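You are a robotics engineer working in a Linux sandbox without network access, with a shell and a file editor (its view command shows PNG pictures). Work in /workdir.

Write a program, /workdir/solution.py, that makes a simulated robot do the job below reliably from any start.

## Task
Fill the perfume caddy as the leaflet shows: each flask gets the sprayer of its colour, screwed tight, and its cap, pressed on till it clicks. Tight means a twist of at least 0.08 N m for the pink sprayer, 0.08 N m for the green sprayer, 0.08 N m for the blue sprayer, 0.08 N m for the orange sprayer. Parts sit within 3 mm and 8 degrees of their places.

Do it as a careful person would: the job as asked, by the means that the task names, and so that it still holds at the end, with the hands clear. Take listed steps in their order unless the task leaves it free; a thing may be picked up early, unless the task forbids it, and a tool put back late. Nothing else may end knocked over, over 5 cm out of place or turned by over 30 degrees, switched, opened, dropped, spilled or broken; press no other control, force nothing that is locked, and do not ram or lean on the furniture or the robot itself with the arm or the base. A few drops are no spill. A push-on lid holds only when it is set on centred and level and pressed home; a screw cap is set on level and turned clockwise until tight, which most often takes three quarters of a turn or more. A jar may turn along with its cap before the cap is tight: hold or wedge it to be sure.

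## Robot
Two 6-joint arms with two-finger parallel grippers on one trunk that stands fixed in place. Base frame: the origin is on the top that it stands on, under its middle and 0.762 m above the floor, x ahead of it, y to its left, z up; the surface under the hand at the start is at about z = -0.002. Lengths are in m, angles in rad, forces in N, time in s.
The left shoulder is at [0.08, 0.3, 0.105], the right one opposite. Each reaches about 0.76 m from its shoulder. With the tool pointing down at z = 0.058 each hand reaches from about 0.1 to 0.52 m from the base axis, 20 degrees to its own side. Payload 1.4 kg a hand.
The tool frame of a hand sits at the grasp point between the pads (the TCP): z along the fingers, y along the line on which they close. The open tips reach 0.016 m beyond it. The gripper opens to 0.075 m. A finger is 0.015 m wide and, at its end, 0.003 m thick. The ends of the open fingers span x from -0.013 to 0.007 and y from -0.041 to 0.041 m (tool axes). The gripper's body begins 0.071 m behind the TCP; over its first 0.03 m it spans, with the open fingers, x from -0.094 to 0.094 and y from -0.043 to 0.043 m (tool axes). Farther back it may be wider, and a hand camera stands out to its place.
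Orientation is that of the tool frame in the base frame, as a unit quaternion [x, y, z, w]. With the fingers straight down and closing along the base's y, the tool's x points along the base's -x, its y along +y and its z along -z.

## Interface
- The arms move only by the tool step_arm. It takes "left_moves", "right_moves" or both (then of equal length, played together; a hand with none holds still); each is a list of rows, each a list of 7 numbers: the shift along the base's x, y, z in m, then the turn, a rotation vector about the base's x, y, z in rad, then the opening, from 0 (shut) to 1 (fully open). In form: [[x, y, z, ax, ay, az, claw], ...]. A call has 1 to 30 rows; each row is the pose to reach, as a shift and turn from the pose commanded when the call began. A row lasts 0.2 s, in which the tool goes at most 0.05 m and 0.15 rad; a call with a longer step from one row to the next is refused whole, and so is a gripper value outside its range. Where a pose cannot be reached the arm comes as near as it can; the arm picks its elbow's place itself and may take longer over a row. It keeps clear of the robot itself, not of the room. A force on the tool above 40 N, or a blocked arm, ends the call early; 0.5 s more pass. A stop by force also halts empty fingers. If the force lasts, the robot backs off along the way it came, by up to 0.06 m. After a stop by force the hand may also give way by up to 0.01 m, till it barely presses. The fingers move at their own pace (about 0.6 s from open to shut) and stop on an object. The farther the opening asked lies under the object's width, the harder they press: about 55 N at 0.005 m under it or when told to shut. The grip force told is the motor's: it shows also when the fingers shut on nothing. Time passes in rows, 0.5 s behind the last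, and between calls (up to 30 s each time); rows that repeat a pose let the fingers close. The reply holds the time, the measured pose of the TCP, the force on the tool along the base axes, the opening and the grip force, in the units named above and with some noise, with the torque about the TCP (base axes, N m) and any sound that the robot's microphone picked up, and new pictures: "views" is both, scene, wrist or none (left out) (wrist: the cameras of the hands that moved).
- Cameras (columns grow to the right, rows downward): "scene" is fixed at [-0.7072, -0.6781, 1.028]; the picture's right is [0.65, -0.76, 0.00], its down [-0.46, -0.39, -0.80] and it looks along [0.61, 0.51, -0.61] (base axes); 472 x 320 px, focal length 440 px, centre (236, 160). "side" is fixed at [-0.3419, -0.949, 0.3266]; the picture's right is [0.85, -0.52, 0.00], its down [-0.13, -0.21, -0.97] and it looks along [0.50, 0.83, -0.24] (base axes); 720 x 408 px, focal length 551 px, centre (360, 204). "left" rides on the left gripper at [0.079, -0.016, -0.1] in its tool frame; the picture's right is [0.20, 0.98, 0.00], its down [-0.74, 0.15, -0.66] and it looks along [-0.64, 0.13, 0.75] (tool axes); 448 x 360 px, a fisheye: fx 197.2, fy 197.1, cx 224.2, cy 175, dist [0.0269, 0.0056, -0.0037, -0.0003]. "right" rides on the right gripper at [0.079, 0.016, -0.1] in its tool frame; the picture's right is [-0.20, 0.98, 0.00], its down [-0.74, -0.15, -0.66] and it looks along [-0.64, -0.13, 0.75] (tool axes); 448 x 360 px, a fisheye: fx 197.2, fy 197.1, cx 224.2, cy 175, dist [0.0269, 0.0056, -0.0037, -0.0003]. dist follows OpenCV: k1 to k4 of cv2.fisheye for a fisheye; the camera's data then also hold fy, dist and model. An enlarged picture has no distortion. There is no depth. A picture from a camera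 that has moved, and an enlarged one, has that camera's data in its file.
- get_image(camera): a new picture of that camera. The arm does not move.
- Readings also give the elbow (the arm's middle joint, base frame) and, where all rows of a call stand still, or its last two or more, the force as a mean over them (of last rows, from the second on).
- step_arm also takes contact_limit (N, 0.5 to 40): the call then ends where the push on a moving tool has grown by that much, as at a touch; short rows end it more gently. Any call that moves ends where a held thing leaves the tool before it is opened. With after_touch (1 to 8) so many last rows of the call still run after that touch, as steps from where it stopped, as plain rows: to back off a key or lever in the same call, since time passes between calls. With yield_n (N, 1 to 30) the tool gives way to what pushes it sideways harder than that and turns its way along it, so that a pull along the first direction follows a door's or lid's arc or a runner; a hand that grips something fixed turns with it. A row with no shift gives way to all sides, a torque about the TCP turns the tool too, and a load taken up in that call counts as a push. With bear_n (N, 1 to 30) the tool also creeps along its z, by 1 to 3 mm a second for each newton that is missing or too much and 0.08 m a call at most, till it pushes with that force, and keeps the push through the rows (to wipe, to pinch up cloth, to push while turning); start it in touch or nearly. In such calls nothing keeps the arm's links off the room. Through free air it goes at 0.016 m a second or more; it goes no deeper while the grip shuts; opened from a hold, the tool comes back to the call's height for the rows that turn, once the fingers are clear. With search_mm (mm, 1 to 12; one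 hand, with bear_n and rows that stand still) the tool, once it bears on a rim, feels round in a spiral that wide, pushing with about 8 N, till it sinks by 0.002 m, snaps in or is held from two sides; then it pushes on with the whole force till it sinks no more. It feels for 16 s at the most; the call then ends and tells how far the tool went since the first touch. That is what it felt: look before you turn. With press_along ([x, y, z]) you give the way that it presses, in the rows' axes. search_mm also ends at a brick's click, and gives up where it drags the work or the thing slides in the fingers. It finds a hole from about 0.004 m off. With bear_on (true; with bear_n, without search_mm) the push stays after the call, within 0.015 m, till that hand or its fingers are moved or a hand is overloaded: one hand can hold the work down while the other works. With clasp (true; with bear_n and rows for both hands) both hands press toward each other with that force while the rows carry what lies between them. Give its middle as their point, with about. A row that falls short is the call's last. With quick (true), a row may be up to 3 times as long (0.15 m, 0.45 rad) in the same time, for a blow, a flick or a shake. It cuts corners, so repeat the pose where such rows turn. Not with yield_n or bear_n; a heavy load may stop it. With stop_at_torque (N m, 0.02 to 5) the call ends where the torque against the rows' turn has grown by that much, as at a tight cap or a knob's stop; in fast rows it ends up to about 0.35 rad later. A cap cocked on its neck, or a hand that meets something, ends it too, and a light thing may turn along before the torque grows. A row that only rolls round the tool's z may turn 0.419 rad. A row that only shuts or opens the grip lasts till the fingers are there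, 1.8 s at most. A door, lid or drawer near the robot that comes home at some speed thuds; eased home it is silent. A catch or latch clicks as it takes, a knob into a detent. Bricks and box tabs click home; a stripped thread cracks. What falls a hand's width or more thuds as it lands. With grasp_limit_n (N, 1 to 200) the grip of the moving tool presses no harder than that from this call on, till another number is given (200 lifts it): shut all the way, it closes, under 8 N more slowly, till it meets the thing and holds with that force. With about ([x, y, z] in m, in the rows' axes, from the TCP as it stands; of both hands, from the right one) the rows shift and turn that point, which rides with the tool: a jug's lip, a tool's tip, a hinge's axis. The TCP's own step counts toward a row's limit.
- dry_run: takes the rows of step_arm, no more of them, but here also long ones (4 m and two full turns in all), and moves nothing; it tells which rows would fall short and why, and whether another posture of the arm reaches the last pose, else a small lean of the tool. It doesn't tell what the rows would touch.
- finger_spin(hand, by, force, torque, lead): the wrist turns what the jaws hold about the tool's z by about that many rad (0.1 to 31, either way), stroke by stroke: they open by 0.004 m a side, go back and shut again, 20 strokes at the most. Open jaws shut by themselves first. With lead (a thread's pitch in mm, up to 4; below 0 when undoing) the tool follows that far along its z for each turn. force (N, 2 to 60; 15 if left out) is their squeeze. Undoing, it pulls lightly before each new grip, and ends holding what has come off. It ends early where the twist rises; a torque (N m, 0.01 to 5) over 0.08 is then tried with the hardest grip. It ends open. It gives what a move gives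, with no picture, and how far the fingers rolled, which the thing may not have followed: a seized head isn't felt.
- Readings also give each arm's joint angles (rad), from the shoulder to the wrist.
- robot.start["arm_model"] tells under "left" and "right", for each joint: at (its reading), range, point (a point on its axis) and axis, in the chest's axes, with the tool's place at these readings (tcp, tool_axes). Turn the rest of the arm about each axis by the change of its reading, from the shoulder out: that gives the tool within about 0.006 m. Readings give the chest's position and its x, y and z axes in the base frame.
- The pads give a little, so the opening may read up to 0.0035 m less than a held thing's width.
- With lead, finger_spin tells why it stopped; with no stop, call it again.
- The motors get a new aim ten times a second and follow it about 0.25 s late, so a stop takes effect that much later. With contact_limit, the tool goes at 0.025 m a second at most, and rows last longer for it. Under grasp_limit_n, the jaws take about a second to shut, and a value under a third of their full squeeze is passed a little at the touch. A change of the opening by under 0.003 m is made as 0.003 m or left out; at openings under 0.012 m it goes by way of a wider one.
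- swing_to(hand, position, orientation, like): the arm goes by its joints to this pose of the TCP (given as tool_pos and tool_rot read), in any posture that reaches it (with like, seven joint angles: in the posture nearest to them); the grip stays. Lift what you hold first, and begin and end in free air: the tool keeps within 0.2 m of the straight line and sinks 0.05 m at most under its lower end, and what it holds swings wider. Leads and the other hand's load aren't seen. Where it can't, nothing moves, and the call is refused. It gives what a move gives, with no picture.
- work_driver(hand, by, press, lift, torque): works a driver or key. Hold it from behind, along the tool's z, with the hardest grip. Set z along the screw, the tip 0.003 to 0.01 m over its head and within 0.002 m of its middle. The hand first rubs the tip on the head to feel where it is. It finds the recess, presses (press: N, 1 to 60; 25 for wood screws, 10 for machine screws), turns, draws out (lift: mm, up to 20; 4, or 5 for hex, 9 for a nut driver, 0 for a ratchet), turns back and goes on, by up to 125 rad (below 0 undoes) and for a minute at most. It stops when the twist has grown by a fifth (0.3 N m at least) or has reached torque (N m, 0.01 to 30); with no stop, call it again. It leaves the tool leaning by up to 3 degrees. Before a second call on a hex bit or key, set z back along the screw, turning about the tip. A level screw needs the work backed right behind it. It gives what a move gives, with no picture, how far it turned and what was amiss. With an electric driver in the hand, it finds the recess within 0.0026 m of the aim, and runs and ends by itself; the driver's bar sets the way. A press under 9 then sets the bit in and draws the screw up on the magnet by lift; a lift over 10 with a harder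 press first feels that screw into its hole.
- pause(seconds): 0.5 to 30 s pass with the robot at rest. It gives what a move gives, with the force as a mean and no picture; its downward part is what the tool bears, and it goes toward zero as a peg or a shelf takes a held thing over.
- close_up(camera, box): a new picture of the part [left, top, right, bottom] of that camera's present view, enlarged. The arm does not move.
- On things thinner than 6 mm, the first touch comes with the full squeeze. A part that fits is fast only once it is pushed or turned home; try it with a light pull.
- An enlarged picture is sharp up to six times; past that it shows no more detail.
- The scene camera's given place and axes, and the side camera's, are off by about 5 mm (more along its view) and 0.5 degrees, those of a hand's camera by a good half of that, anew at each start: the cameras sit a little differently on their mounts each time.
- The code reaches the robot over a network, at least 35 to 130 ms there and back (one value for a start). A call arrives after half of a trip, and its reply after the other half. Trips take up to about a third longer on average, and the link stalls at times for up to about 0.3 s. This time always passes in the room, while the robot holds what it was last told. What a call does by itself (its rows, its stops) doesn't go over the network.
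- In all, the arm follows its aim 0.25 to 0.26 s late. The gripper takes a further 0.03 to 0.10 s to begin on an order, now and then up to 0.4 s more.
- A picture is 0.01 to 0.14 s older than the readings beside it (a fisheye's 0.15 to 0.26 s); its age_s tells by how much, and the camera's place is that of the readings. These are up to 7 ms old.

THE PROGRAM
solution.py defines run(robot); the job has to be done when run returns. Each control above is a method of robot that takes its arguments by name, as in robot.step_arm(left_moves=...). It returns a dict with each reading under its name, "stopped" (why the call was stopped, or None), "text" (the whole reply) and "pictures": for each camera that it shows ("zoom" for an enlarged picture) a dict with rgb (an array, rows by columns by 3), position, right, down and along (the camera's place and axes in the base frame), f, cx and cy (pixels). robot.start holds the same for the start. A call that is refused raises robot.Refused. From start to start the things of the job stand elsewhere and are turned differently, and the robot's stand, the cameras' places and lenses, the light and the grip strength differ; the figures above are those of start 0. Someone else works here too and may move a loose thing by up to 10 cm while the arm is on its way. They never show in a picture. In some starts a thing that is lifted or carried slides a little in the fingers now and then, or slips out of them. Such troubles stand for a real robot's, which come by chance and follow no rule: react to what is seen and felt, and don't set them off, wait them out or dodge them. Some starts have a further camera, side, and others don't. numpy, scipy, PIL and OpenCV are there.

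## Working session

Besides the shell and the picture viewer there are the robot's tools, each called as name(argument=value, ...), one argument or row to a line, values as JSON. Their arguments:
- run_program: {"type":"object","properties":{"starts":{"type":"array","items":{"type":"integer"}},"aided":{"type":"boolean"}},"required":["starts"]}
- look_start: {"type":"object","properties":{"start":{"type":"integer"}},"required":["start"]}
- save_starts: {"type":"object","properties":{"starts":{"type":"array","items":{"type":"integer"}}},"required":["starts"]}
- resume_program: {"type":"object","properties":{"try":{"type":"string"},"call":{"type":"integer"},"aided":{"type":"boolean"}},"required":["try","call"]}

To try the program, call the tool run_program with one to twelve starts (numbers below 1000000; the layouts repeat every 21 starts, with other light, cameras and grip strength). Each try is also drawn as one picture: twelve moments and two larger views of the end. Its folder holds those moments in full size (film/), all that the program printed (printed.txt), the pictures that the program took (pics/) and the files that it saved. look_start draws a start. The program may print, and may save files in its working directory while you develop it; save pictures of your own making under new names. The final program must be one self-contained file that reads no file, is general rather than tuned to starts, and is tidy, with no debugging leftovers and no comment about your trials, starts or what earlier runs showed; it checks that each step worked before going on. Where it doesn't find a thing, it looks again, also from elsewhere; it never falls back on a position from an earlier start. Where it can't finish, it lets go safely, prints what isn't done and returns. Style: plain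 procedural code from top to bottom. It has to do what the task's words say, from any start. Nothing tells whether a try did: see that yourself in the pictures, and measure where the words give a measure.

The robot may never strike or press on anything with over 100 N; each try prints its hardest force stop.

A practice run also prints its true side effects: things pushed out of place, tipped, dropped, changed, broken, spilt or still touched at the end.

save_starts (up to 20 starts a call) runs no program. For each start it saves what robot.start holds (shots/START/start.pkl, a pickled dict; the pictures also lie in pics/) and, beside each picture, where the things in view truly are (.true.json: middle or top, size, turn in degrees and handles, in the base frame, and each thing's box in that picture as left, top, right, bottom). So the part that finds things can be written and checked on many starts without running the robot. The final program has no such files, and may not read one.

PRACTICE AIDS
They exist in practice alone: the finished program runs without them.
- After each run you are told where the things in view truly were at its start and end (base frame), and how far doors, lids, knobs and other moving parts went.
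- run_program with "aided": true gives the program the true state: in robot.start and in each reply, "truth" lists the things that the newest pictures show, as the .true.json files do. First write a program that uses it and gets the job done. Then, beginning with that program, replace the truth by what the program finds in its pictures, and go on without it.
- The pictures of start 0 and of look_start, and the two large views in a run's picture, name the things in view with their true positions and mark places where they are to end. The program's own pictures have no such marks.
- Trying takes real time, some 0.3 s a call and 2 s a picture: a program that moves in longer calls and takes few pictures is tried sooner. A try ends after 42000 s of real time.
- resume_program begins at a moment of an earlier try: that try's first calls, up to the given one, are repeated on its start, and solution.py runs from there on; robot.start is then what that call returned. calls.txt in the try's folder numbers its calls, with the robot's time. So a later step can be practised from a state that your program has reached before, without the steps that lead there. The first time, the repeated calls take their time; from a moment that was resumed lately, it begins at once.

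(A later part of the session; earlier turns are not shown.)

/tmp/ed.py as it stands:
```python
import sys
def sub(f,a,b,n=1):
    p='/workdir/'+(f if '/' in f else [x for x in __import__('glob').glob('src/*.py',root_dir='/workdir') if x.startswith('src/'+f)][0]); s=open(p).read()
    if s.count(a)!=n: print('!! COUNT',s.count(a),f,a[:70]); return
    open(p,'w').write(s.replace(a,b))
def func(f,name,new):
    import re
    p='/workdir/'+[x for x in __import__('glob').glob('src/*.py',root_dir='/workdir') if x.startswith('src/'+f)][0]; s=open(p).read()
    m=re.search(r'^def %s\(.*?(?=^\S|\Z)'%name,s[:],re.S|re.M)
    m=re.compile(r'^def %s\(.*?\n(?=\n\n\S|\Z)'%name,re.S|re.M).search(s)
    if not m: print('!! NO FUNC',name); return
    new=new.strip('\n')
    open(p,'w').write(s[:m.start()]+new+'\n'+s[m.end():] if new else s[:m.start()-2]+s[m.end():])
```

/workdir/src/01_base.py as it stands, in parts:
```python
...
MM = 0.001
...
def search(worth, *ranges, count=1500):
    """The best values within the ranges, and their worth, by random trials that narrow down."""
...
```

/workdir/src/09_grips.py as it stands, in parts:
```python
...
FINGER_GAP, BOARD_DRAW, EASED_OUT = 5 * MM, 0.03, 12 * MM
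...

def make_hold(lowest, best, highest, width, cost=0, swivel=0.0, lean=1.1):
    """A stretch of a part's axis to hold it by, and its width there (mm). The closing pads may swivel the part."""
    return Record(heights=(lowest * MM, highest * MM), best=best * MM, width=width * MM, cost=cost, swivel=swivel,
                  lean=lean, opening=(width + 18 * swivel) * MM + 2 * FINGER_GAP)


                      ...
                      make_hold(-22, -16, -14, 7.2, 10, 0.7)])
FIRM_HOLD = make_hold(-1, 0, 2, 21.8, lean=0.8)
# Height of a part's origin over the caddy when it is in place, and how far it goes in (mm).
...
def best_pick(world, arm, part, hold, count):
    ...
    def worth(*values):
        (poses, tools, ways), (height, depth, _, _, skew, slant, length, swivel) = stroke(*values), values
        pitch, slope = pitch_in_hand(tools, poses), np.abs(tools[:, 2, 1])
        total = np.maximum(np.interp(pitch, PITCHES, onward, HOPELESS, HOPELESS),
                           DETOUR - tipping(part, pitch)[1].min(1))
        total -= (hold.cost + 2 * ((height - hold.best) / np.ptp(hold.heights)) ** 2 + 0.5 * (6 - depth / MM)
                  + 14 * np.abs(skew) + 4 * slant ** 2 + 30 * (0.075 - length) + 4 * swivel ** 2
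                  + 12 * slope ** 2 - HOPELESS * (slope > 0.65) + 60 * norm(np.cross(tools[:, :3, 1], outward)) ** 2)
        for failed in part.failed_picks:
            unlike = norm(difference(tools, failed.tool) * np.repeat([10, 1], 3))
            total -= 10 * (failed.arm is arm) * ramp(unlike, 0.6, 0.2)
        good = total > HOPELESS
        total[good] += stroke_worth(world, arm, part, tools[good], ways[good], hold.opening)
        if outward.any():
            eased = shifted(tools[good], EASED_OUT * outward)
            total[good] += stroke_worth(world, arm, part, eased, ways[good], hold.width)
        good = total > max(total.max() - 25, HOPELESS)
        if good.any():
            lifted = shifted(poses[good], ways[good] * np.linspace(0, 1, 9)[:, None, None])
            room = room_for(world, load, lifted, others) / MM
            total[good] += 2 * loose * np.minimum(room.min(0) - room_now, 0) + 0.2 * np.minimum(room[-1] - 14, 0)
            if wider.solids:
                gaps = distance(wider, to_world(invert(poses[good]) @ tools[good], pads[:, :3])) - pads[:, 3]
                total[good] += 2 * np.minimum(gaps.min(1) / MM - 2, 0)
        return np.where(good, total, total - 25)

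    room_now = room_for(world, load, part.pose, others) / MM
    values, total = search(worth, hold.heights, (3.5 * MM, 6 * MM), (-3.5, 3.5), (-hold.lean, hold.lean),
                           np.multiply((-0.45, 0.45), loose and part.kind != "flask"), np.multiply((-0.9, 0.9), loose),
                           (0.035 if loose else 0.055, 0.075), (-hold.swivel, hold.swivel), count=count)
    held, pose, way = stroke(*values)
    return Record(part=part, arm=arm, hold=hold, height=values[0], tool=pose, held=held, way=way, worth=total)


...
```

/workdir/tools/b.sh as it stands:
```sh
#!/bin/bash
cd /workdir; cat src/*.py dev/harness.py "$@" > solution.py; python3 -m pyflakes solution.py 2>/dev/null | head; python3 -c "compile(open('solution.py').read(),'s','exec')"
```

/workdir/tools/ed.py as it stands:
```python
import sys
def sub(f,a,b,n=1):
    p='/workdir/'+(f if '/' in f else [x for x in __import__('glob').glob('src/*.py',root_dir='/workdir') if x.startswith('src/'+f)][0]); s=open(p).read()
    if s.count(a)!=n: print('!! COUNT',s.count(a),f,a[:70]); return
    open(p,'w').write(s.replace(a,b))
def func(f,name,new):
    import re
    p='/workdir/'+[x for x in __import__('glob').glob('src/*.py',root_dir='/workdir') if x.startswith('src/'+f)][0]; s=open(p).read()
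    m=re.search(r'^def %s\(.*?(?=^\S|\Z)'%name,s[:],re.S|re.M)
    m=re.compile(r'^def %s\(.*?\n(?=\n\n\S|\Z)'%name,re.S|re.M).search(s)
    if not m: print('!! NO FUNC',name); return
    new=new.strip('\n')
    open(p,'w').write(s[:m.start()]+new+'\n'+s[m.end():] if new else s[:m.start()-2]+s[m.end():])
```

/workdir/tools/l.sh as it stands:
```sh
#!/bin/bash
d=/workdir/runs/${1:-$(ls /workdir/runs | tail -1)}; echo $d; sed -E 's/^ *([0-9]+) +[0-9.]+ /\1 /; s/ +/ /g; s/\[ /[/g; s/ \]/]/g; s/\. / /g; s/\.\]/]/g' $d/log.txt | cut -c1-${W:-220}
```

run_program(
  starts=[48,27,69,90,6],
  aided=true,
)

```text
start 48: the program ran to its end; ended at 290 s after 244 calls; force stops 0; side effects: sc pump blue is still touched; picture: runs/041_start48/film.png
truly, at the start (base frame, m): pink scent flask middle [0.377, 0.31, 0.04], turned 24.0 degrees; green scent flask middle [0.32, 0.169, 0.04], turned -123.0 degrees; blue scent flask middle [0.43, -0.375, 0.04], turned -144.0 degrees; orange scent flask middle [0.239, -0.379, 0.04], turned 5.0 degrees; little funnel middle [0.445, -0.308, 0.024], turned 111.0 degrees; dropper middle [0.238, -0.316, 0.032], turned -179.0 degrees; pink sprayer middle [0.317, 0.314, 0.016], turned -81.0 degrees; pink flask cap middle [0.284, 0.24, 0.019], turned 36.0 degrees; green sprayer middle [0.231, 0.165, 0.016], turned 24.0 degrees; green flask cap middle [0.441, 0.307, 0.019], turned 177.0 degrees; blue sprayer middle [0.42, -0.04, 0.049], turned 175.0 degrees; blue flask cap middle [0.288, -0.36, 0.019], turned -171.0 degrees; orange sprayer middle [0.385, -0.066, 0.016], turned -17.0 degrees; orange flask cap middle [0.337, -0.402, 0.019], turned 142.0 degrees; lipstick stand middle [0.557, -0.257, 0.015],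 turned 90.0 degrees; perfume caddy middle [0.308, -0.151, 0.023], turned -90.0 degrees
truly, at the end (base frame, m): pink scent flask middle [0.382, 0.288, 0.04], turned 22.0 degrees; green scent flask middle [0.323, 0.149, 0.04], turned -124.0 degrees; blue scent flask middle [0.423, -0.397, 0.04], turned -146.0 degrees; orange scent flask middle [0.232, -0.397, 0.04], turned 4.0 degrees; little funnel middle [0.439, -0.331, 0.024], turned 110.0 degrees; dropper middle [0.232, -0.334, 0.032], turned -180.0 degrees; pink sprayer middle [0.322, 0.294, 0.016], turned -82.0 degrees; pink flask cap middle [0.288, 0.221, 0.019], turned 35.0 degrees; green sprayer middle [0.234, 0.147, 0.016], turned 23.0 degrees; green flask cap middle [0.446, 0.284, 0.019], turned 175.0 degrees; blue sprayer middle [0.378, -0.23, 0.112], turned -17.0 degrees; blue flask cap middle [0.281, -0.379, 0.019], turned -172.0 degrees; orange sprayer middle [0.383, -0.087, 0.016], turned -18.0 degrees; orange flask cap middle [0.33, -0.422, 0.019], turned 141.0 degrees; perfume caddy middle [0.305, -0.171, 0.023], turned -91.0 degrees; lipstick stand middle [0.557, -0.257, 0.015], turned 90.0 degrees
truly, parts that move: upper vanity chest drawer slides from 0 (shut) to 150 (open) mm: 0 at the start, 0 to 0 on the way, 0 at the end
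ABORT FREE
setbacks 1 unfinished ['pink flask', 'green flask', 'blue flask', 'orange flask', 'pink sprayer', 'green sprayer', 'blue sprayer', 'orange sprayer', 'pink cap', 'green cap', 'blue cap', 'orange cap', 'funnel', 'dropper'] MB 275 cpu 67

start 27: the program ran to its end; ended at 434 s after 326 calls; force stops 0; side effects: none; picture: runs/041_start27/film.png
truly, at the start (base frame, m): pink scent flask middle [0.377, 0.31, 0.032], turned 24.0 degrees; green scent flask middle [0.32, 0.169, 0.032], turned -123.0 degrees; blue scent flask middle [0.43, -0.375, 0.032], turned -144.0 degrees; orange scent flask middle [0.239, -0.379, 0.032], turned 5.0 degrees; little funnel middle [0.445, -0.308, 0.016], turned 111.0 degrees; dropper middle [0.238, -0.316, 0.025], turned -179.0 degrees; pink sprayer middle [0.317, 0.314, 0.009], turned -81.0 degrees; pink flask cap middle [0.284, 0.24, 0.012], turned 36.0 degrees; green sprayer middle [0.231, 0.165, 0.009], turned 24.0 degrees; green flask cap middle [0.441, 0.307, 0.012], turned 177.0 degrees; blue sprayer middle [0.42, -0.04, 0.041], turned 175.0 degrees; blue flask cap middle [0.288, -0.36, 0.012], turned -171.0 degrees; orange sprayer middle [0.385, -0.066, 0.009], turned -17.0 degrees; orange flask cap middle [0.337, -0.402, 0.012], turned 142.0 degrees; nail polish cap middle [0.513, 0.253, 0.037], turned -93.0 degrees; nail polish bottle middle [0.513, 0.253, 0.015], turned -93.0 degrees
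truly, at the end (base frame, m): pink scent flask middle [0.364, 0.302, 0.032], turned 23.0 degrees; green scent flask middle [0.305, 0.162, 0.032], turned -124.0 degrees; blue scent flask middle [0.407, -0.384, 0.032], turned -145.0 degrees; orange scent flask middle [0.217, -0.386, 0.032], turned 5.0 degrees; little funnel middle [0.424, -0.317, 0.016], turned 110.0 degrees; dropper middle [0.117, -0.4, 0.001], turned 44.0 degrees; pink sprayer middle [0.304, 0.306, 0.009], turned -82.0 degrees; pink flask cap middle [0.27, 0.233, 0.012], turned 36.0 degrees; green sprayer middle [0.216, 0.16, 0.009], turned 24.0 degrees; green flask cap middle [0.428, 0.298, 0.012], turned 176.0 degrees; blue sprayer middle [0.412, -0.051, 0.042], turned -175.0 degrees; blue flask cap middle [0.266, -0.367, 0.012], turned -171.0 degrees; orange sprayer middle [0.366, -0.074, 0.009], turned -18.0 degrees; orange flask cap middle [0.315, -0.409, 0.012], turned 141.0 degrees; purple work board middle [0.309, -0.066, 0.02], turned -90.0 degrees; upper vanity chest drawer middle [0.573, 0.028, 0.098], slid to 0.0 (shut 0.0, open 0.15)
truly, parts that move: upper vanity chest drawer slides from 0 (shut) to 150 (open) mm: 0 at the start, 0 to 0 on the way, 0 at the end
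setbacks 3 unfinished ['pink flask', 'green flask', 'blue flask', 'orange flask', 'pink sprayer', 'green sprayer', 'blue sprayer', 'orange sprayer', 'pink cap', 'green cap', 'blue cap', 'orange cap', 'funnel', 'dropper'] MB 301 cpu 91

start 69: the program ran to its end; ended at 278 s after 241 calls; force stops 0; side effects: sc pump blue is still touched; picture: runs/041_start69/film.png
truly, at the start (base frame, m): pink scent flask middle [0.377, 0.31, 0.03], turned 24.0 degrees; green scent flask middle [0.32, 0.169, 0.03], turned -123.0 degrees; blue scent flask middle [0.43, -0.375, 0.03], turned -144.0 degrees; orange scent flask middle [0.239, -0.379, 0.03], turned 5.0 degrees; little funnel middle [0.445, -0.308, 0.014], turned 111.0 degrees; dropper middle [0.238, -0.316, 0.023], turned -179.0 degrees; pink sprayer middle [0.317, 0.314, 0.007], turned -81.0 degrees; pink flask cap middle [0.284, 0.24, 0.01], turned 36.0 degrees; green sprayer middle [0.231, 0.165, 0.007], turned 24.0 degrees; green flask cap middle [0.441, 0.307, 0.01], turned 177.0 degrees; blue sprayer middle [0.42, -0.04, 0.039], turned 175.0 degrees; blue flask cap middle [0.288, -0.36, 0.01], turned -171.0 degrees; orange sprayer middle [0.385, -0.066, 0.007], turned -17.0 degrees; orange flask cap middle [0.337, -0.402, 0.01], turned 142.0 degrees; nail polish cap middle [0.513, 0.253, 0.035], turned -93.0 degrees; nail polish bottle middle [0.513, 0.253, 0.013], turned -93.0 degrees
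truly, at the end (base frame, m): pink scent flask middle [0.38, 0.295, 0.03], turned 23.0 degrees; green scent flask middle [0.322, 0.155, 0.03], turned -124.0 degrees; blue scent flask middle [0.425, -0.39, 0.03], turned -145.0 degrees; orange scent flask middle [0.234, -0.392, 0.03], turned 5.0 degrees; little funnel middle [0.441, -0.324, 0.014], turned 110.0 degrees; dropper middle [0.233, -0.329, 0.023], turned -180.0 degrees; pink sprayer middle [0.32, 0.3, 0.007], turned -81.0 degrees; pink flask cap middle [0.286, 0.226, 0.01], turned 36.0 degrees; green sprayer middle [0.233, 0.152, 0.007], turned 24.0 degrees; blue sprayer middle [0.298, -0.055, 0.11], turned -83.0 degrees; blue flask cap middle [0.283, -0.374, 0.01], turned -171.0 degrees; orange sprayer middle [0.384, -0.08, 0.007], turned -18.0 degrees; orange flask cap middle [0.332, -0.416, 0.01], turned 142.0 degrees; purple work board middle [0.326, -0.073, 0.018], turned -90.0 degrees; perfume caddy middle [0.306, -0.165, 0.014], turned -90.0 degrees; checked cloth middle [0.32, 0.48, -0.006], its own corners [[0.219, 0.367, -0.006], [0.425, 0.371, -0.006], [0.417, 0.585, -0.004], [0.209, 0.578, -0.007]], 98% lying open
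truly, parts that move: upper vanity chest drawer slides from 0 (shut) to 150 (open) mm: 0 at the start, 0 to 0 on the way, 0 at the end
ABORT FREE
setbacks 1 unfinished ['pink flask', 'green flask', 'blue flask', 'orange flask', 'pink sprayer', 'green sprayer', 'blue sprayer', 'orange sprayer', 'pink cap', 'green cap', 'blue cap', 'orange cap', 'funnel', 'dropper'] MB 270 cpu 64

start 90: the program ran to its end; ended at 231 s after 201 calls; force stops 0; side effects: sc pump blue is still touched; picture: runs/041_start90/film.png
truly, at the start (base frame, m): pink scent flask middle [0.377, 0.31, 0.033], turned 24.0 degrees; green scent flask middle [0.32, 0.169, 0.033], turned -123.0 degrees; blue scent flask middle [0.43, -0.375, 0.033], turned -144.0 degrees; orange scent flask middle [0.239, -0.379, 0.033], turned 5.0 degrees; little funnel middle [0.445, -0.308, 0.017], turned 111.0 degrees; dropper middle [0.238, -0.316, 0.025], turned -179.0 degrees; pink sprayer middle [0.317, 0.314, 0.009], turned -81.0 degrees; pink flask cap middle [0.284, 0.24, 0.012], turned 36.0 degrees; green sprayer middle [0.231, 0.165, 0.009], turned 24.0 degrees; green flask cap middle [0.441, 0.307, 0.012], turned 177.0 degrees; blue sprayer middle [0.42, -0.04, 0.042], turned 175.0 degrees; blue flask cap middle [0.288, -0.36, 0.012], turned -171.0 degrees; orange sprayer middle [0.385, -0.066, 0.009], turned -17.0 degrees; orange flask cap middle [0.337, -0.402, 0.012], turned 142.0 degrees; nail polish cap middle [0.513, 0.253, 0.038], turned -93.0 degrees; nail polish bottle middle [0.513, 0.253, 0.016], turned -93.0 degrees
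truly, at the end (base frame, m): pink scent flask middle [0.38, 0.301, 0.033], turned 23.0 degrees; green scent flask middle [0.322, 0.161, 0.033], turned -123.0 degrees; blue scent flask middle [0.427, -0.384, 0.033], turned -145.0 degrees; orange scent flask middle [0.236, -0.387, 0.033], turned 5.0 degrees; little funnel middle [0.443, -0.317, 0.017], turned 110.0 degrees; dropper middle [0.235, -0.324, 0.025], turned -179.0 degrees; pink sprayer middle [0.319, 0.305, 0.009], turned -81.0 degrees; pink flask cap middle [0.286, 0.232, 0.012], turned 36.0 degrees; green sprayer middle [0.233, 0.157, 0.009], turned 24.0 degrees; green flask cap middle [0.444, 0.297, 0.012], turned 176.0 degrees; blue sprayer middle [0.294, -0.119, 0.138], turned 61.0 degrees; blue flask cap middle [0.285, -0.368, 0.012], turned -171.0 degrees; orange sprayer middle [0.384, -0.075, 0.009], turned -17.0 degrees; orange flask cap middle [0.334, -0.41, 0.012], turned 142.0 degrees; perfume caddy middle [0.307, -0.16, 0.016], turned -90.0 degrees; purple work board middle [0.327, -0.067, 0.021], turned -90.0 degrees
truly, parts that move: upper vanity chest drawer slides from 0 (shut) to 150 (open) mm: 0 at the start, 0 to 0 on the way, 0 at the end
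ABORT FREE
setbacks 0 unfinished ['pink flask', 'green flask', 'blue flask', 'orange flask', 'pink sprayer', 'green sprayer', 'blue sprayer', 'orange sprayer', 'pink cap', 'green cap', 'blue cap', 'orange cap', 'funnel', 'dropper'] MB 278 cpu 57

start 6: the program ran to its end; ended at 283 s after 247 calls; force stops 0; side effects: sc pump blue is still touched; picture: runs/041_start6/film.png
truly, at the start (base frame, m): pink scent flask middle [0.377, 0.31, 0.033], turned 24.0 degrees; green scent flask middle [0.32, 0.169, 0.033], turned -123.0 degrees; blue scent flask middle [0.43, -0.375, 0.033], turned -144.0 degrees; orange scent flask middle [0.239, -0.379, 0.033], turned 5.0 degrees; little funnel middle [0.445, -0.308, 0.017], turned 111.0 degrees; dropper middle [0.238, -0.316, 0.025], turned -179.0 degrees; pink sprayer middle [0.317, 0.314, 0.009], turned -81.0 degrees; pink flask cap middle [0.284, 0.24, 0.012], turned 36.0 degrees; green sprayer middle [0.231, 0.165, 0.009], turned 24.0 degrees; green flask cap middle [0.441, 0.307, 0.012], turned 177.0 degrees; blue sprayer middle [0.42, -0.04, 0.042], turned 175.0 degrees; blue flask cap middle [0.288, -0.36, 0.012], turned -171.0 degrees; orange sprayer middle [0.385, -0.066, 0.009], turned -17.0 degrees; orange flask cap middle [0.337, -0.402, 0.012], turned 142.0 degrees; nail polish cap middle [0.513, 0.253, 0.038], turned -93.0 degrees; nail polish bottle middle [0.513, 0.253, 0.016], turned -93.0 degrees
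truly, at the end (base frame, m): pink scent flask middle [0.383, 0.284, 0.033], turned 22.0 degrees; green scent flask middle [0.323, 0.145, 0.033], turned -124.0 degrees; blue scent flask middle [0.421, -0.402, 0.033], turned -146.0 degrees; orange scent flask middle [0.23, -0.402, 0.033], turned 4.0 degrees; little funnel middle [0.438, -0.336, 0.017], turned 110.0 degrees; dropper middle [0.23, -0.339, 0.025], turned 180.0 degrees; pink sprayer middle [0.322, 0.289, 0.009], turned -82.0 degrees; pink flask cap middle [0.288, 0.216, 0.012], turned 35.0 degrees; green sprayer middle [0.234, 0.143, 0.009], turned 23.0 degrees; green flask cap middle [0.447, 0.279, 0.012], turned 175.0 degrees; blue sprayer middle [0.379, -0.123, 0.129], turned -107.0 degrees; blue flask cap middle [0.28, -0.384, 0.012], turned -172.0 degrees; orange sprayer middle [0.383, -0.092, 0.009], turned -18.0 degrees; orange flask cap middle [0.328, -0.427, 0.012], turned 141.0 degrees; purple work board middle [0.325, -0.083, 0.021], turned -91.0 degrees; perfume caddy middle [0.304, -0.176, 0.016], turned -91.0 degrees
truly, parts that move: upper vanity chest drawer slides from 0 (shut) to 150 (open) mm: 0 at the start, 0 to 0 on the way, 0 at the end
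ABORT FREE
setbacks 1 unfinished ['pink flask', 'green flask', 'blue flask', 'orange flask', 'pink sprayer', 'green sprayer', 'blue sprayer', 'orange sprayer', 'pink cap', 'green cap', 'blue cap', 'orange cap', 'funnel', 'dropper'] MB 271 cpu 66
```

```bash
cd /workdir && for s in 6 27 90; do W=170 tools/l.sh 041_start$s | grep -E 'STROKE|pick|SETBACK|runs|NOTE|!!' | sed -E 's/STROKE w [0-9.]+>//; s/\[[^]]*\] (\[[^]]*\] F)/\1/' | cut -c1-140; done
```

```text
/workdir/runs/041_start6
144 pick right worth -11 w22 h1 tilt 46 slope 0 pitch -47 way [0.3 -0.1 73.9]
159 20.9 [-110 120 33.6] F [5 3 -1] M 0.17 T [-105 115 14] 1 173.0 o [-81 78] 
164 20.9 [-107.5 121.2 32.8] F [3 2 -1] M 0.10 T [-100 114 14] 1 173.0 o [-76 77] 
169 20.9 [-106.6 121.9 31.4] F [0 1 -4] M 0.02 T [-94 114 14] 1 174.0 o [-71 76] 
170 !! step_arm stopped in row 6 (right hand): the held thing left the tool; the commanded pose is now the measured one stopped in row 6 (ri
171 0.0 [-122 119.6 38.5] F [-6 -2 -1] M 0.01 T [-93 114 14] 1 174.0 o [-69 76] stopped in row 6 (right hand): the held thing left the t
174 SETBACK in work_loose : the blue sprayer is stuck
189 NOTE check_rig [-3.4 -14 -0][-0 -0 -0.5] [-3.4 -14 -0][-0 -0 -0.5] TRUE@189 [15 -3.2 -10.5] tilt 0 yaw -90.0
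198 pick right worth -11 w22 h2 tilt 46 slope 1 pitch -46 way [1.6 -0.5 67.6]
213 20.9 [-93 117.6 30.4] F [-1 2 -0] M -0.06 T [-91 114 14] 1 -171.0 o [-68 76] 
218 20.9 [-92.9 119.3 32.2] F [-3 4 -3] M -0.07 T [-87 115 14] 1 -171.0 o [-64 76] 
223 20.9 [-91.2 119.7 31] F [-6 -3 5] M 0.05 T [-84 116 14] 1 -171.0 o [-61 76] 
228 20.9 [-90.6 119.3 30.7] F [-8 -0 0] M -0.15 T [-81 117 14] 1 -171.0 o [-59 76] 
247 NOTE check_rig [-4.7 -23.6 0][-0 -0 -1] [-4.7 -23.6 0][-0 -0 -1] TRUE@247 [24.9 -4.4 -10.5] tilt 0 yaw -91.0
/workdir/runs/041_start27
144 pick right worth -13 w22 h1 tilt 46 slope 1 pitch -47 way [0.8 -0.2 70.1]
160 20.8 [-111.2 119 32.7] F [5 2 1] M 0.13 T [-108 114 15] 1 174.0 o [-84 78] 
165 20.5 [-112.5 120.8 35.5] F [6 4 1] M -0.03 T [-107 115 15] 0 175.0 o [-83 78] 
166 !! step_arm stopped in row 6 (right hand): the held thing left the tool; the commanded pose is now the measured one stopped in row 6 (ri
167 0.0 [-124.7 126 47] F [-5 -2 -1] M 0.04 T [-106 115 15] 3 175.0 o [-82 78] stopped in row 6 (right hand): the held thing left the to
170 SETBACK in work_loose : the blue sprayer is stuck
185 NOTE check_rig [0 0 0][0 0 0] [0 0 0][0 0 0] TRUE@185 [3 -0 -10.5] tilt 0 yaw -90.0
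194 pick right worth -42 w22 h2 tilt 46 slope 3 pitch -46 way [3.4 -1 61.5]
208 20.8 [-110.3 119.1 33.1] F [-7 1 0] M -0.13 T [-105 115 15] 3 -170.0 o [-82 78] 
213 21.1 [-111.5 120.5 34.7] F [-6 2 0] M -0.12 T [-104 116 15] 2 175.0 o [-81 78] 
215 !! step_arm stopped in row 6 (right hand): the held thing left the tool; the commanded pose is now the measured one stopped in row 6 (ri
216 6.5 [-128.6 120.8 43.5] F [2 1 -1] M 0.05 T [-103 116 15] 4 175.0 o [-80 78] stopped in row 6 (right hand): the held thing left the 
219 SETBACK in work_loose : the blue sprayer is stuck
234 NOTE check_rig [-0.4 -3.9 0][-0 -0 -0.2] [-0.4 -3.9 0][-0 -0 -0.2] TRUE@234 [5 -0.1 -10.5] tilt 0 yaw -90.0
243 pick right worth -61 w22 h2 tilt 46 slope 2 pitch -49 way [0.5 -2.3 74.1]
285 NOTE check_rig [-21.1 -6.5 0][-0 0 -0.4] [-21.1 -6.5 0][-0 0 -0.4] TRUE@285 [6.7 -20.1 -10.5] tilt 0 yaw -90.0
285 NOTE cleared the way for blue sprayer
295 pick right worth -6 w22 h2 tilt 34 slope 4 pitch -35 way [4.4 -1.3 67.9]
309 20.8 [-97.8 101 30.2] F [2 -0 5] M 0.13 T [-101 97 15] 4 173.0 o [-77 58] 
314 20.8 [-100.4 104 30.9] F [6 4 2] M 0.20 T [-100 98 15] 3 173.0 o [-76 59] 
319 20.8 [-98.3 103.9 31.4] F [2 3 0] M 0.12 T [-99 100 15] 3 173.0 o [-76 59] 
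322 !! step_arm stopped in row 6 (right hand): the held thing left the tool; the commanded pose is now the measured one stopped in row 6 (ri
323 0.0 [-78.8 110.4 28.4] F [0 -1 1] M -0.03 T [-99 104 14] 13 -175.0 o [-76 59] stopped in row 6 (right hand): the held thing left the 
326 SETBACK in work_loose : the blue sprayer is stuck
/workdir/runs/041_start90
144 pick right worth -12 w22 h1 tilt 46 slope 0 pitch -47 way [0.5 -0.1 69.4]
160 20.7 [-112.9 120.3 34.1] F [3 3 -5] M 0.13 T [-107 115 15] 1 174.0 o [-82 78] 
165 20.9 [-112 121.8 34.8] F [2 1 -0] M 0.11 T [-105 115 15] 1 173.0 o [-80 78] 
170 20.9 [-110.4 122.2 35.1] F [2 -0 2] M 0.12 T [-103 116 15] 2 173.0 o [-78 78] 
175 20.9 [-109.7 123.2 34.4] F [3 1 -1] M 0.10 T [-102 117 15] 1 173.0 o [-77 78] 
180 20.9 [-108.5 123.4 34.3] F [3 1 -1] M 0.09 T [-100 118 15] 2 172.0 o [-76 78] 
201 NOTE check_rig [-1.3 -8.3 0][-0 0 -0.4] [-1.3 -8.3 0][-0 0 -0.4] TRUE@201 [9 -1.1 -10.5] tilt 0 yaw -90.0
```

```bash
cd /workdir && cat > /tmp/e.py <<'EOF'
exec(open('/workdir/tools/ed.py').read())
func('09', 'make_hold', '''
def make_hold(lowest, best, highest, width, cost=0, swivel=0.0, lean=1.1, depth=6):
    """A stretch of a part's axis to hold it by, and its width there (mm). The closing pads may swivel the part."""
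    return Record(heights=(lowest * MM, highest * MM), best=best * MM, width=width * MM, cost=cost, swivel=swivel,
                  lean=lean, depth=depth * MM, opening=(width + 18 * swivel) * MM + 2 * FINGER_GAP)
''')
sub('09', "FIRM_HOLD = make_hold(-1, 0, 2, 21.8, lean=0.8)", "FIRM_HOLD = make_hold(4, 5.5, 7.5, 21.8, lean=0.8, depth=12)")
sub('09', "+ 0.5 * (6 - depth / MM)", "+ 500 * (hold.depth - depth)")
sub('09', """    values, total = search(worth, hold.heights, (3.5 * MM, 6 * MM), (-3.5, 3.5), (-hold.lean, hold.lean),
                           np.multiply((-0.45, 0.45), loose and part.kind != "flask"), np.multiply((-0.9, 0.9), loose),
""", """    most_skew = STUCK_SKEW if outward.any() else 0.45 * (loose and part.kind != "flask")
    values, total = search(worth, hold.heights, (hold.depth - 2.5 * MM, hold.depth), (-3.5, 3.5),
                           (-hold.lean, hold.lean), (-most_skew, most_skew), np.multiply((-0.9, 0.9), loose),
""")
EOF
python3 /tmp/e.py; echo "STUCK_SKEW = .07 * (H.start > 50)" >> dev/stuck.py; tools/b.sh dev/stuck.py; awk 'length>120' src/*.py
```

```text
(no output)
```

run_program(
  starts=[6,27,69,90],
  aided=true,
)

```text
start 6: the program ran to its end; ended at 327 s after 270 calls; force stops 0; side effects: none; picture: runs/042_start6/film.png
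truly, at the start (base frame, m): pink scent flask middle [0.377, 0.31, 0.033], turned 24.0 degrees; green scent flask middle [0.32, 0.169, 0.033], turned -123.0 degrees; blue scent flask middle [0.43, -0.375, 0.033], turned -144.0 degrees; orange scent flask middle [0.239, -0.379, 0.033], turned 5.0 degrees; little funnel middle [0.445, -0.308, 0.017], turned 111.0 degrees; dropper middle [0.238, -0.316, 0.025], turned -179.0 degrees; pink sprayer middle [0.317, 0.314, 0.009], turned -81.0 degrees; pink flask cap middle [0.284, 0.24, 0.012], turned 36.0 degrees; green sprayer middle [0.231, 0.165, 0.009], turned 24.0 degrees; green flask cap middle [0.441, 0.307, 0.012], turned 177.0 degrees; blue sprayer middle [0.42, -0.04, 0.042], turned 175.0 degrees; blue flask cap middle [0.288, -0.36, 0.012], turned -171.0 degrees; orange sprayer middle [0.385, -0.066, 0.009], turned -17.0 degrees; orange flask cap middle [0.337, -0.402, 0.012], turned 142.0 degrees; nail polish cap middle [0.513, 0.253, 0.038], turned -93.0 degrees; nail polish bottle middle [0.513, 0.253, 0.016], turned -93.0 degrees
truly, at the end (base frame, m): pink scent flask middle [0.383, 0.282, 0.033], turned 22.0 degrees; green scent flask middle [0.323, 0.143, 0.033], turned -125.0 degrees; blue scent flask middle [0.42, -0.404, 0.033], turned -146.0 degrees; orange scent flask middle [0.23, -0.404, 0.033], turned 4.0 degrees; little funnel middle [0.437, -0.338, 0.017], turned 109.0 degrees; dropper middle [0.23, -0.34, 0.025], turned 180.0 degrees; pink sprayer middle [0.323, 0.287, 0.009], turned -82.0 degrees; pink flask cap middle [0.288, 0.214, 0.012], turned 35.0 degrees; green sprayer middle [0.234, 0.141, 0.009], turned 23.0 degrees; green flask cap middle [0.447, 0.277, 0.012], turned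 175.0 degrees; blue sprayer middle [0.418, -0.068, 0.041], turned -176.0 degrees; blue flask cap middle [0.279, -0.385, 0.012], turned -172.0 degrees; orange sprayer middle [0.382, -0.094, 0.009], turned -18.0 degrees; orange flask cap middle [0.327, -0.428, 0.012], turned 141.0 degrees; purple work board middle [0.325, -0.085, 0.021], turned -91.0 degrees; upper vanity chest drawer middle [0.573, 0.028, 0.098], slid to 0.0 (shut 0.0, open 0.15)
truly, parts that move: upper vanity chest drawer slides from 0 (shut) to 150 (open) mm: 0 at the start, 0 to 0 on the way, 0 at the end
setbacks 3 unfinished ['pink flask', 'green flask', 'blue flask', 'orange flask', 'pink sprayer', 'green sprayer', 'blue sprayer', 'orange sprayer', 'pink cap', 'green cap', 'blue cap', 'orange cap', 'funnel', 'dropper'] MB 304 cpu 90

start 27: the program ran to its end; ended at 381 s after 294 calls; force stops 0; side effects: sc pump blue is still touched; picture: runs/042_start27/film.png
truly, at the start (base frame, m): pink scent flask middle [0.377, 0.31, 0.032], turned 24.0 degrees; green scent flask middle [0.32, 0.169, 0.032], turned -123.0 degrees; blue scent flask middle [0.43, -0.375, 0.032], turned -144.0 degrees; orange scent flask middle [0.239, -0.379, 0.032], turned 5.0 degrees; little funnel middle [0.445, -0.308, 0.016], turned 111.0 degrees; dropper middle [0.238, -0.316, 0.025], turned -179.0 degrees; pink sprayer middle [0.317, 0.314, 0.009], turned -81.0 degrees; pink flask cap middle [0.284, 0.24, 0.012], turned 36.0 degrees; green sprayer middle [0.231, 0.165, 0.009], turned 24.0 degrees; green flask cap middle [0.441, 0.307, 0.012], turned 177.0 degrees; blue sprayer middle [0.42, -0.04, 0.041], turned 175.0 degrees; blue flask cap middle [0.288, -0.36, 0.012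], turned -171.0 degrees; orange sprayer middle [0.385, -0.066, 0.009], turned -17.0 degrees; orange flask cap middle [0.337, -0.402, 0.012], turned 142.0 degrees; nail polish cap middle [0.513, 0.253, 0.037], turned -93.0 degrees; nail polish bottle middle [0.513, 0.253, 0.015], turned -93.0 degrees
truly, at the end (base frame, m): pink scent flask middle [0.364, 0.305, 0.032], turned 22.0 degrees; green scent flask middle [0.305, 0.166, 0.032], turned -124.0 degrees; blue scent flask middle [0.403, -0.381, 0.032], turned -145.0 degrees; orange scent flask middle [0.212, -0.381, 0.032], turned 4.0 degrees; little funnel middle [0.42, -0.314, 0.016], turned 110.0 degrees; dropper middle [0.164, -0.307, 0.001], turned -75.0 degrees; pink sprayer middle [0.304, 0.31, 0.009], turned -82.0 degrees; pink flask cap middle [0.27, 0.237, 0.012], turned 35.0 degrees; green sprayer middle [0.216, 0.164, 0.009], turned 23.0 degrees; green flask cap middle [0.428, 0.301, 0.012], turned 175.0 degrees; blue sprayer middle [0.259, -0.238, 0.084], turned 151.0 degrees; blue flask cap middle [0.261, -0.363, 0.012], turned -172.0 degrees; orange sprayer middle [0.364, -0.07, 0.009], turned -18.0 degrees; orange flask cap middle [0.31, -0.405, 0.012], turned 141.0 degrees; perfume caddy middle [0.286, -0.155, 0.016], turned -91.0 degrees; checked cloth middle [0.32, 0.48, -0.004], its own corners [[0.219, 0.367, -0.004], [0.425, 0.371, -0.004], [0.417, 0.585, -0.002], [0.209, 0.578, -0.005]], 98% lying open
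truly, parts that move: upper vanity chest drawer slides from 0 (shut) to 150 (open) mm: 0 at the start, 0 to 0 on the way, 0 at the end
ABORT FREE
setbacks 1 unfinished ['pink flask', 'green flask', 'blue flask', 'orange flask', 'pink sprayer', 'green sprayer', 'blue sprayer', 'orange sprayer', 'pink cap', 'green cap', 'blue cap', 'orange cap', 'funnel', 'dropper'] MB 290 cpu 89

start 69: the program ran to its end; ended at 292 s after 249 calls; force stops 0; side effects: sc pump blue is still touched; picture: runs/042_start69/film.png
truly, at the start (base frame, m): pink scent flask middle [0.377, 0.31, 0.03], turned 24.0 degrees; green scent flask middle [0.32, 0.169, 0.03], turned -123.0 degrees; blue scent flask middle [0.43, -0.375, 0.03], turned -144.0 degrees; orange scent flask middle [0.239, -0.379, 0.03], turned 5.0 degrees; little funnel middle [0.445, -0.308, 0.014], turned 111.0 degrees; dropper middle [0.238, -0.316, 0.023], turned -179.0 degrees; pink sprayer middle [0.317, 0.314, 0.007], turned -81.0 degrees; pink flask cap middle [0.284, 0.24, 0.01], turned 36.0 degrees; green sprayer middle [0.231, 0.165, 0.007], turned 24.0 degrees; green flask cap middle [0.441, 0.307, 0.01], turned 177.0 degrees; blue sprayer middle [0.42, -0.04, 0.039], turned 175.0 degrees; blue flask cap middle [0.288, -0.36, 0.01], turned -171.0 degrees; orange sprayer middle [0.385, -0.066, 0.007], turned -17.0 degrees; orange flask cap middle [0.337, -0.402, 0.01], turned 142.0 degrees; nail polish cap middle [0.513, 0.253, 0.035], turned -93.0 degrees; nail polish bottle middle [0.513, 0.253, 0.013], turned -93.0 degrees
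truly, at the end (base frame, m): pink scent flask middle [0.38, 0.298, 0.03], turned 23.0 degrees; green scent flask middle [0.322, 0.158, 0.03], turned -124.0 degrees; blue scent flask middle [0.426, -0.386, 0.03], turned -145.0 degrees; orange scent flask middle [0.235, -0.389, 0.03], turned 5.0 degrees; little funnel middle [0.442, -0.32, 0.014], turned 110.0 degrees; dropper middle [0.234, -0.326, 0.023], turned -179.0 degrees; pink sprayer middle [0.319, 0.303, 0.007], turned -81.0 degrees; pink flask cap middle [0.286, 0.229, 0.01], turned 36.0 degrees; green sprayer middle [0.233, 0.156, 0.007], turned 24.0 degrees; green flask cap middle [0.444, 0.294, 0.01], turned 176.0 degrees; blue sprayer middle [0.382, -0.175, 0.109], turned -8.0 degrees; blue flask cap middle [0.284, -0.37, 0.01], turned -171.0 degrees; orange sprayer middle [0.384, -0.077, 0.007], turned -18.0 degrees; orange flask cap middle [0.333, -0.412, 0.01], turned 142.0 degrees; perfume caddy middle [0.306, -0.162, 0.014], turned -90.0 degrees; purple work board middle [0.327, -0.07, 0.018], turned -90.0 degrees
truly, parts that move: upper vanity chest drawer slides from 0 (shut) to 150 (open) mm: 0 at the start, 0 to 0 on the way, 0 at the end
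ABORT FREE
setbacks 1 unfinished ['pink flask', 'green flask', 'blue flask', 'orange flask', 'pink sprayer', 'green sprayer', 'blue sprayer', 'orange sprayer', 'pink cap', 'green cap', 'blue cap', 'orange cap', 'funnel', 'dropper'] MB 273 cpu 70

start 90: the program ran to its end; ended at 276 s after 234 calls; force stops 0; side effects: sc pump blue is still touched; picture: runs/042_start90/film.png
truly, at the start (base frame, m): pink scent flask middle [0.377, 0.31, 0.033], turned 24.0 degrees; green scent flask middle [0.32, 0.169, 0.033], turned -123.0 degrees; blue scent flask middle [0.43, -0.375, 0.033], turned -144.0 degrees; orange scent flask middle [0.239, -0.379, 0.033], turned 5.0 degrees; little funnel middle [0.445, -0.308, 0.017], turned 111.0 degrees; dropper middle [0.238, -0.316, 0.025], turned -179.0 degrees; pink sprayer middle [0.317, 0.314, 0.009], turned -81.0 degrees; pink flask cap middle [0.284, 0.24, 0.012], turned 36.0 degrees; green sprayer middle [0.231, 0.165, 0.009], turned 24.0 degrees; green flask cap middle [0.441, 0.307, 0.012], turned 177.0 degrees; blue sprayer middle [0.42, -0.04, 0.042], turned 175.0 degrees; blue flask cap middle [0.288, -0.36, 0.012], turned -171.0 degrees; orange sprayer middle [0.385, -0.066, 0.009], turned -17.0 degrees; orange flask cap middle [0.337, -0.402, 0.012], turned 142.0 degrees; nail polish cap middle [0.513, 0.253, 0.038], turned -93.0 degrees; nail polish bottle middle [0.513, 0.253, 0.016], turned -93.0 degrees
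truly, at the end (base frame, m): pink scent flask middle [0.38, 0.304, 0.033], turned 23.0 degrees; green scent flask middle [0.322, 0.164, 0.033], turned -124.0 degrees; blue scent flask middle [0.428, -0.381, 0.033], turned -145.0 degrees; orange scent flask middle [0.238, -0.384, 0.033], turned 5.0 degrees; little funnel middle [0.444, -0.314, 0.017], turned 110.0 degrees; dropper middle [0.236, -0.321, 0.025], turned -179.0 degrees; pink sprayer middle [0.319, 0.308, 0.009], turned -81.0 degrees; pink flask cap middle [0.286, 0.235, 0.012], turned 36.0 degrees; green sprayer middle [0.233, 0.161, 0.009], turned 24.0 degrees; green flask cap middle [0.444, 0.301, 0.012], turned 176.0 degrees; blue sprayer middle [0.359, -0.092, 0.109], turned -100.0 degrees; blue flask cap middle [0.287, -0.365, 0.012], turned -171.0 degrees; orange sprayer middle [0.385, -0.071, 0.009], turned -17.0 degrees; orange flask cap middle [0.335, -0.407, 0.012], turned 142.0 degrees; purple work board middle [0.328, -0.064, 0.021], turned -90.0 degrees; perfume caddy middle [0.308, -0.157, 0.016], turned -90.0 degrees
truly, parts that move: upper vanity chest drawer slides from 0 (shut) to 150 (open) mm: 0 at the start, 0 to 0 on the way, 0 at the end
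ABORT FREE
setbacks 1 unfinished ['pink flask', 'green flask', 'blue flask', 'orange flask', 'pink sprayer', 'green sprayer', 'blue sprayer', 'orange sprayer', 'pink cap', 'green cap', 'blue cap', 'orange cap', 'funnel', 'dropper'] MB 273 cpu 71
```

```bash
cd /workdir && cat > tools/st.sh <<'EOF'
#!/bin/bash
cd /workdir/runs; for d in $1_start*; do W=170 ../tools/l.sh $d | grep -E 'STROKE|pick|SETBACK|runs|NOTE|leant' | sed -E 's/STROKE w [0-9.]+>//; s/\[[^]]*\] (\[[^]]*\]) F .* T/\1 T/' | cut -c1-110; done
EOF
chmod +x tools/st.sh; tools/st.sh 042
```

```text
/workdir/runs/042_start27
145 pick right worth -11 w22 h7 tilt 46 slope 1 pitch -47 way [0.5 -0.1 59.5]
161 20.8 [-111.8 119.5 33.9] T [-108 115 14] 0 175.0 o [-84 78] 
163 0.0 [-128.2 125.1 45.9] T [-108 115 14] 3 175.0 o [-83 78] stopped in row 6 (right hand): the held thing l
166 SETBACK in work_loose : the blue sprayer is stuck
181 NOTE check_rig [0 0 0][0 0 0] [0 0 0][0 0 0] TRUE@181 [1 -0 -10.5] tilt 0 yaw -90.0
191 pick right worth -62 w22 h7 tilt 35 slope 1 pitch 39 way [0.9 1.1 56.8]
234 NOTE check_rig [-23.3 -3.8 0][-0 0 -0.9] [-23.3 -3.8 0][-0 0 -0.9] TRUE@234 [3.7 -23.1 -10.5] tilt 0 yaw -
234 NOTE cleared the way for blue sprayer
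244 pick right worth -5 w22 h7 tilt 31 slope 4 pitch -31 way [4.7 -1.2 68.2]
259 20.8 [-101.5 96.3 29.2] T [-104 93 14] 4 -169.0 o [-79 56] 
264 20.8 [-104.6 99.1 28.3] T [-104 95 14] 3 -169.0 o [-79 57] 
269 20.8 [-102.7 100.2 28.4] T [-103 97 14] 3 -169.0 o [-80 57] 
274 20.5 [-95.6 105.5 28] T [-102 108 14] 0 -172.0 o [-80 57] 
294 NOTE check_rig [-23.3 -3.8 0][-0 0 -0.9] [-23.3 -3.8 0][-0 0 -0.9] TRUE@294 [3.7 -22.1 -10.5] tilt 0 yaw -
/workdir/runs/042_start6
145 pick right worth -10 w22 h6 tilt 46 slope 0 pitch -46 way [0.3 -0.1 68.9]
161 20.9 [-109.1 119.3 30.9] T [-106 114 14] 1 173.0 o [-81 78] 
163 0.0 [-125.3 123.7 42.7] T [-105 113 14] 3 175.0 o [-79 77] stopped in row 6 (right hand): the held thing l
166 SETBACK in work_loose : the blue sprayer is stuck
181 NOTE check_rig [-1.2 -4.3 0][-0 -0 -0.1] [-1.2 -4.3 0][-0 -0 -0.1] TRUE@181 [5 -1.1 -10.5] tilt 0 yaw -90.
190 pick right worth -27 w22 h7 tilt 46 slope 3 pitch -46 way [4 -1.2 69]
205 20.9 [-104 117.4 31.8] T [-102 113 14] 4 -172.0 o [-77 77] 
210 20.9 [-102.6 117.5 31.6] T [-99 113 14] 3 -171.0 o [-74 77] 
215 20.2 [-103.8 118.3 29.1] T [-93 113 14] 3 -175.0 o [-68 76] 
217 0.0 [-108.5 129.6 39.5] T [-92 113 14] 4 -175.0 o [-67 76] stopped in row 6 (right hand): the held thing l
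220 SETBACK in work_loose : the blue sprayer is stuck
236 NOTE check_rig [-2.8 -16.1 0][-0 -0 -0.7] [-2.8 -16.1 0][-0 -0 -0.7] TRUE@236 [17 -3.2 -10.5] tilt 0 yaw -
245 pick right worth -38 w22 h7 tilt 46 slope 5 pitch -47 way [5.5 -1.6 67.1]
260 20.9 [-89.6 116.7 31.9] T [-89 112 14] 5 -171.0 o [-64 76] 
265 21.0 [-89.1 116.8 29.3] T [-82 112 14] 5 -176.0 o [-57 75] 
267 0.0 [-95.3 128.7 39.5] T [-82 111 14] 5 -176.0 o [-56 75] stopped in row 4 (right hand): the held thing le
270 SETBACK in work_loose : the blue sprayer is stuck
/workdir/runs/042_start69
144 pick right worth -9 w22 h8 tilt 44 slope -3 pitch -44 way [-2.8 0.8 60.3]
160 20.7 [-110.1 117.7 32.3] T [-106 114 14] 4 173.0 o [-82 78] 
165 20.7 [-110.8 119.7 33.1] T [-104 115 14] 4 175.0 o [-80 77] 
167 0.0 [-123.2 126.6 44.6] T [-102 115 14] 1 175.0 o [-79 77] stopped in row 6 (right hand): the held thing l
170 SETBACK in work_loose : the blue sprayer is stuck
185 NOTE check_rig [-1.3 -5.4 -0][-0 -0 -0.3] [-1.3 -5.4 -0][-0 -0 -0.3] TRUE@185 [6 -1.1 -10.5] tilt 0 yaw -9
194 pick right worth -10 w22 h7 tilt 46 slope -2 pitch -46 way [-2.7 0.8 66.7]
209 20.7 [-103 116.9 32.6] T [-100 116 14] 3 -171.0 o [-77 77] 
214 20.4 [-97.1 127.5 34.2] T [-87 129 16] 9 -172.0 o [-73 77] 
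223 20.4 [-97.3 129 35] T [-87 131 17] 9 -171.0 o [-73 77] 
249 NOTE check_rig [-2.2 -10.9 0][-0 -0 -0.6] [-2.2 -10.9 0][-0 -0 -0.6] TRUE@249 [11 -2.2 -10.5] tilt 0 yaw -
/workdir/runs/042_start90
145 pick right worth -9 w22 h8 tilt 42 slope -3 pitch -43 way [-3.8 1 74]
161 20.7 [-108.3 116.7 30.6] T [-108 115 14] 4 175.0 o [-83 78] 
166 20.9 [-107.7 117.8 30.8] T [-107 116 14] 4 175.0 o [-82 78] 
170 0.0 [-122 126.5 43] T [-105 116 14] 0 -175.0 o [-80 78] stopped in row 5 (right hand): the held thing left
173 SETBACK in work_loose : the blue sprayer is stuck
188 NOTE check_rig [-0.2 -3.6 0][-0 -0 -0.1] [-0.2 -3.6 0][-0 -0 -0.1] TRUE@188 [4 -0 -10.5] tilt 0 yaw -90.0
197 pick right worth -10 w22 h7 tilt 40 slope -4 pitch -40 way [-4.4 1.2 69.1]
210 20.9 [-102.2 116.8 30.7] T [-104 116 14] 3 -169.0 o [-80 78] 
234 NOTE check_rig [-0.2 -3.6 0][-0 -0 -0.1] [-0.2 -3.6 0][-0 -0 -0.1] TRUE@234 [6 -0.1 -10.5] tilt 0 yaw -90.
```

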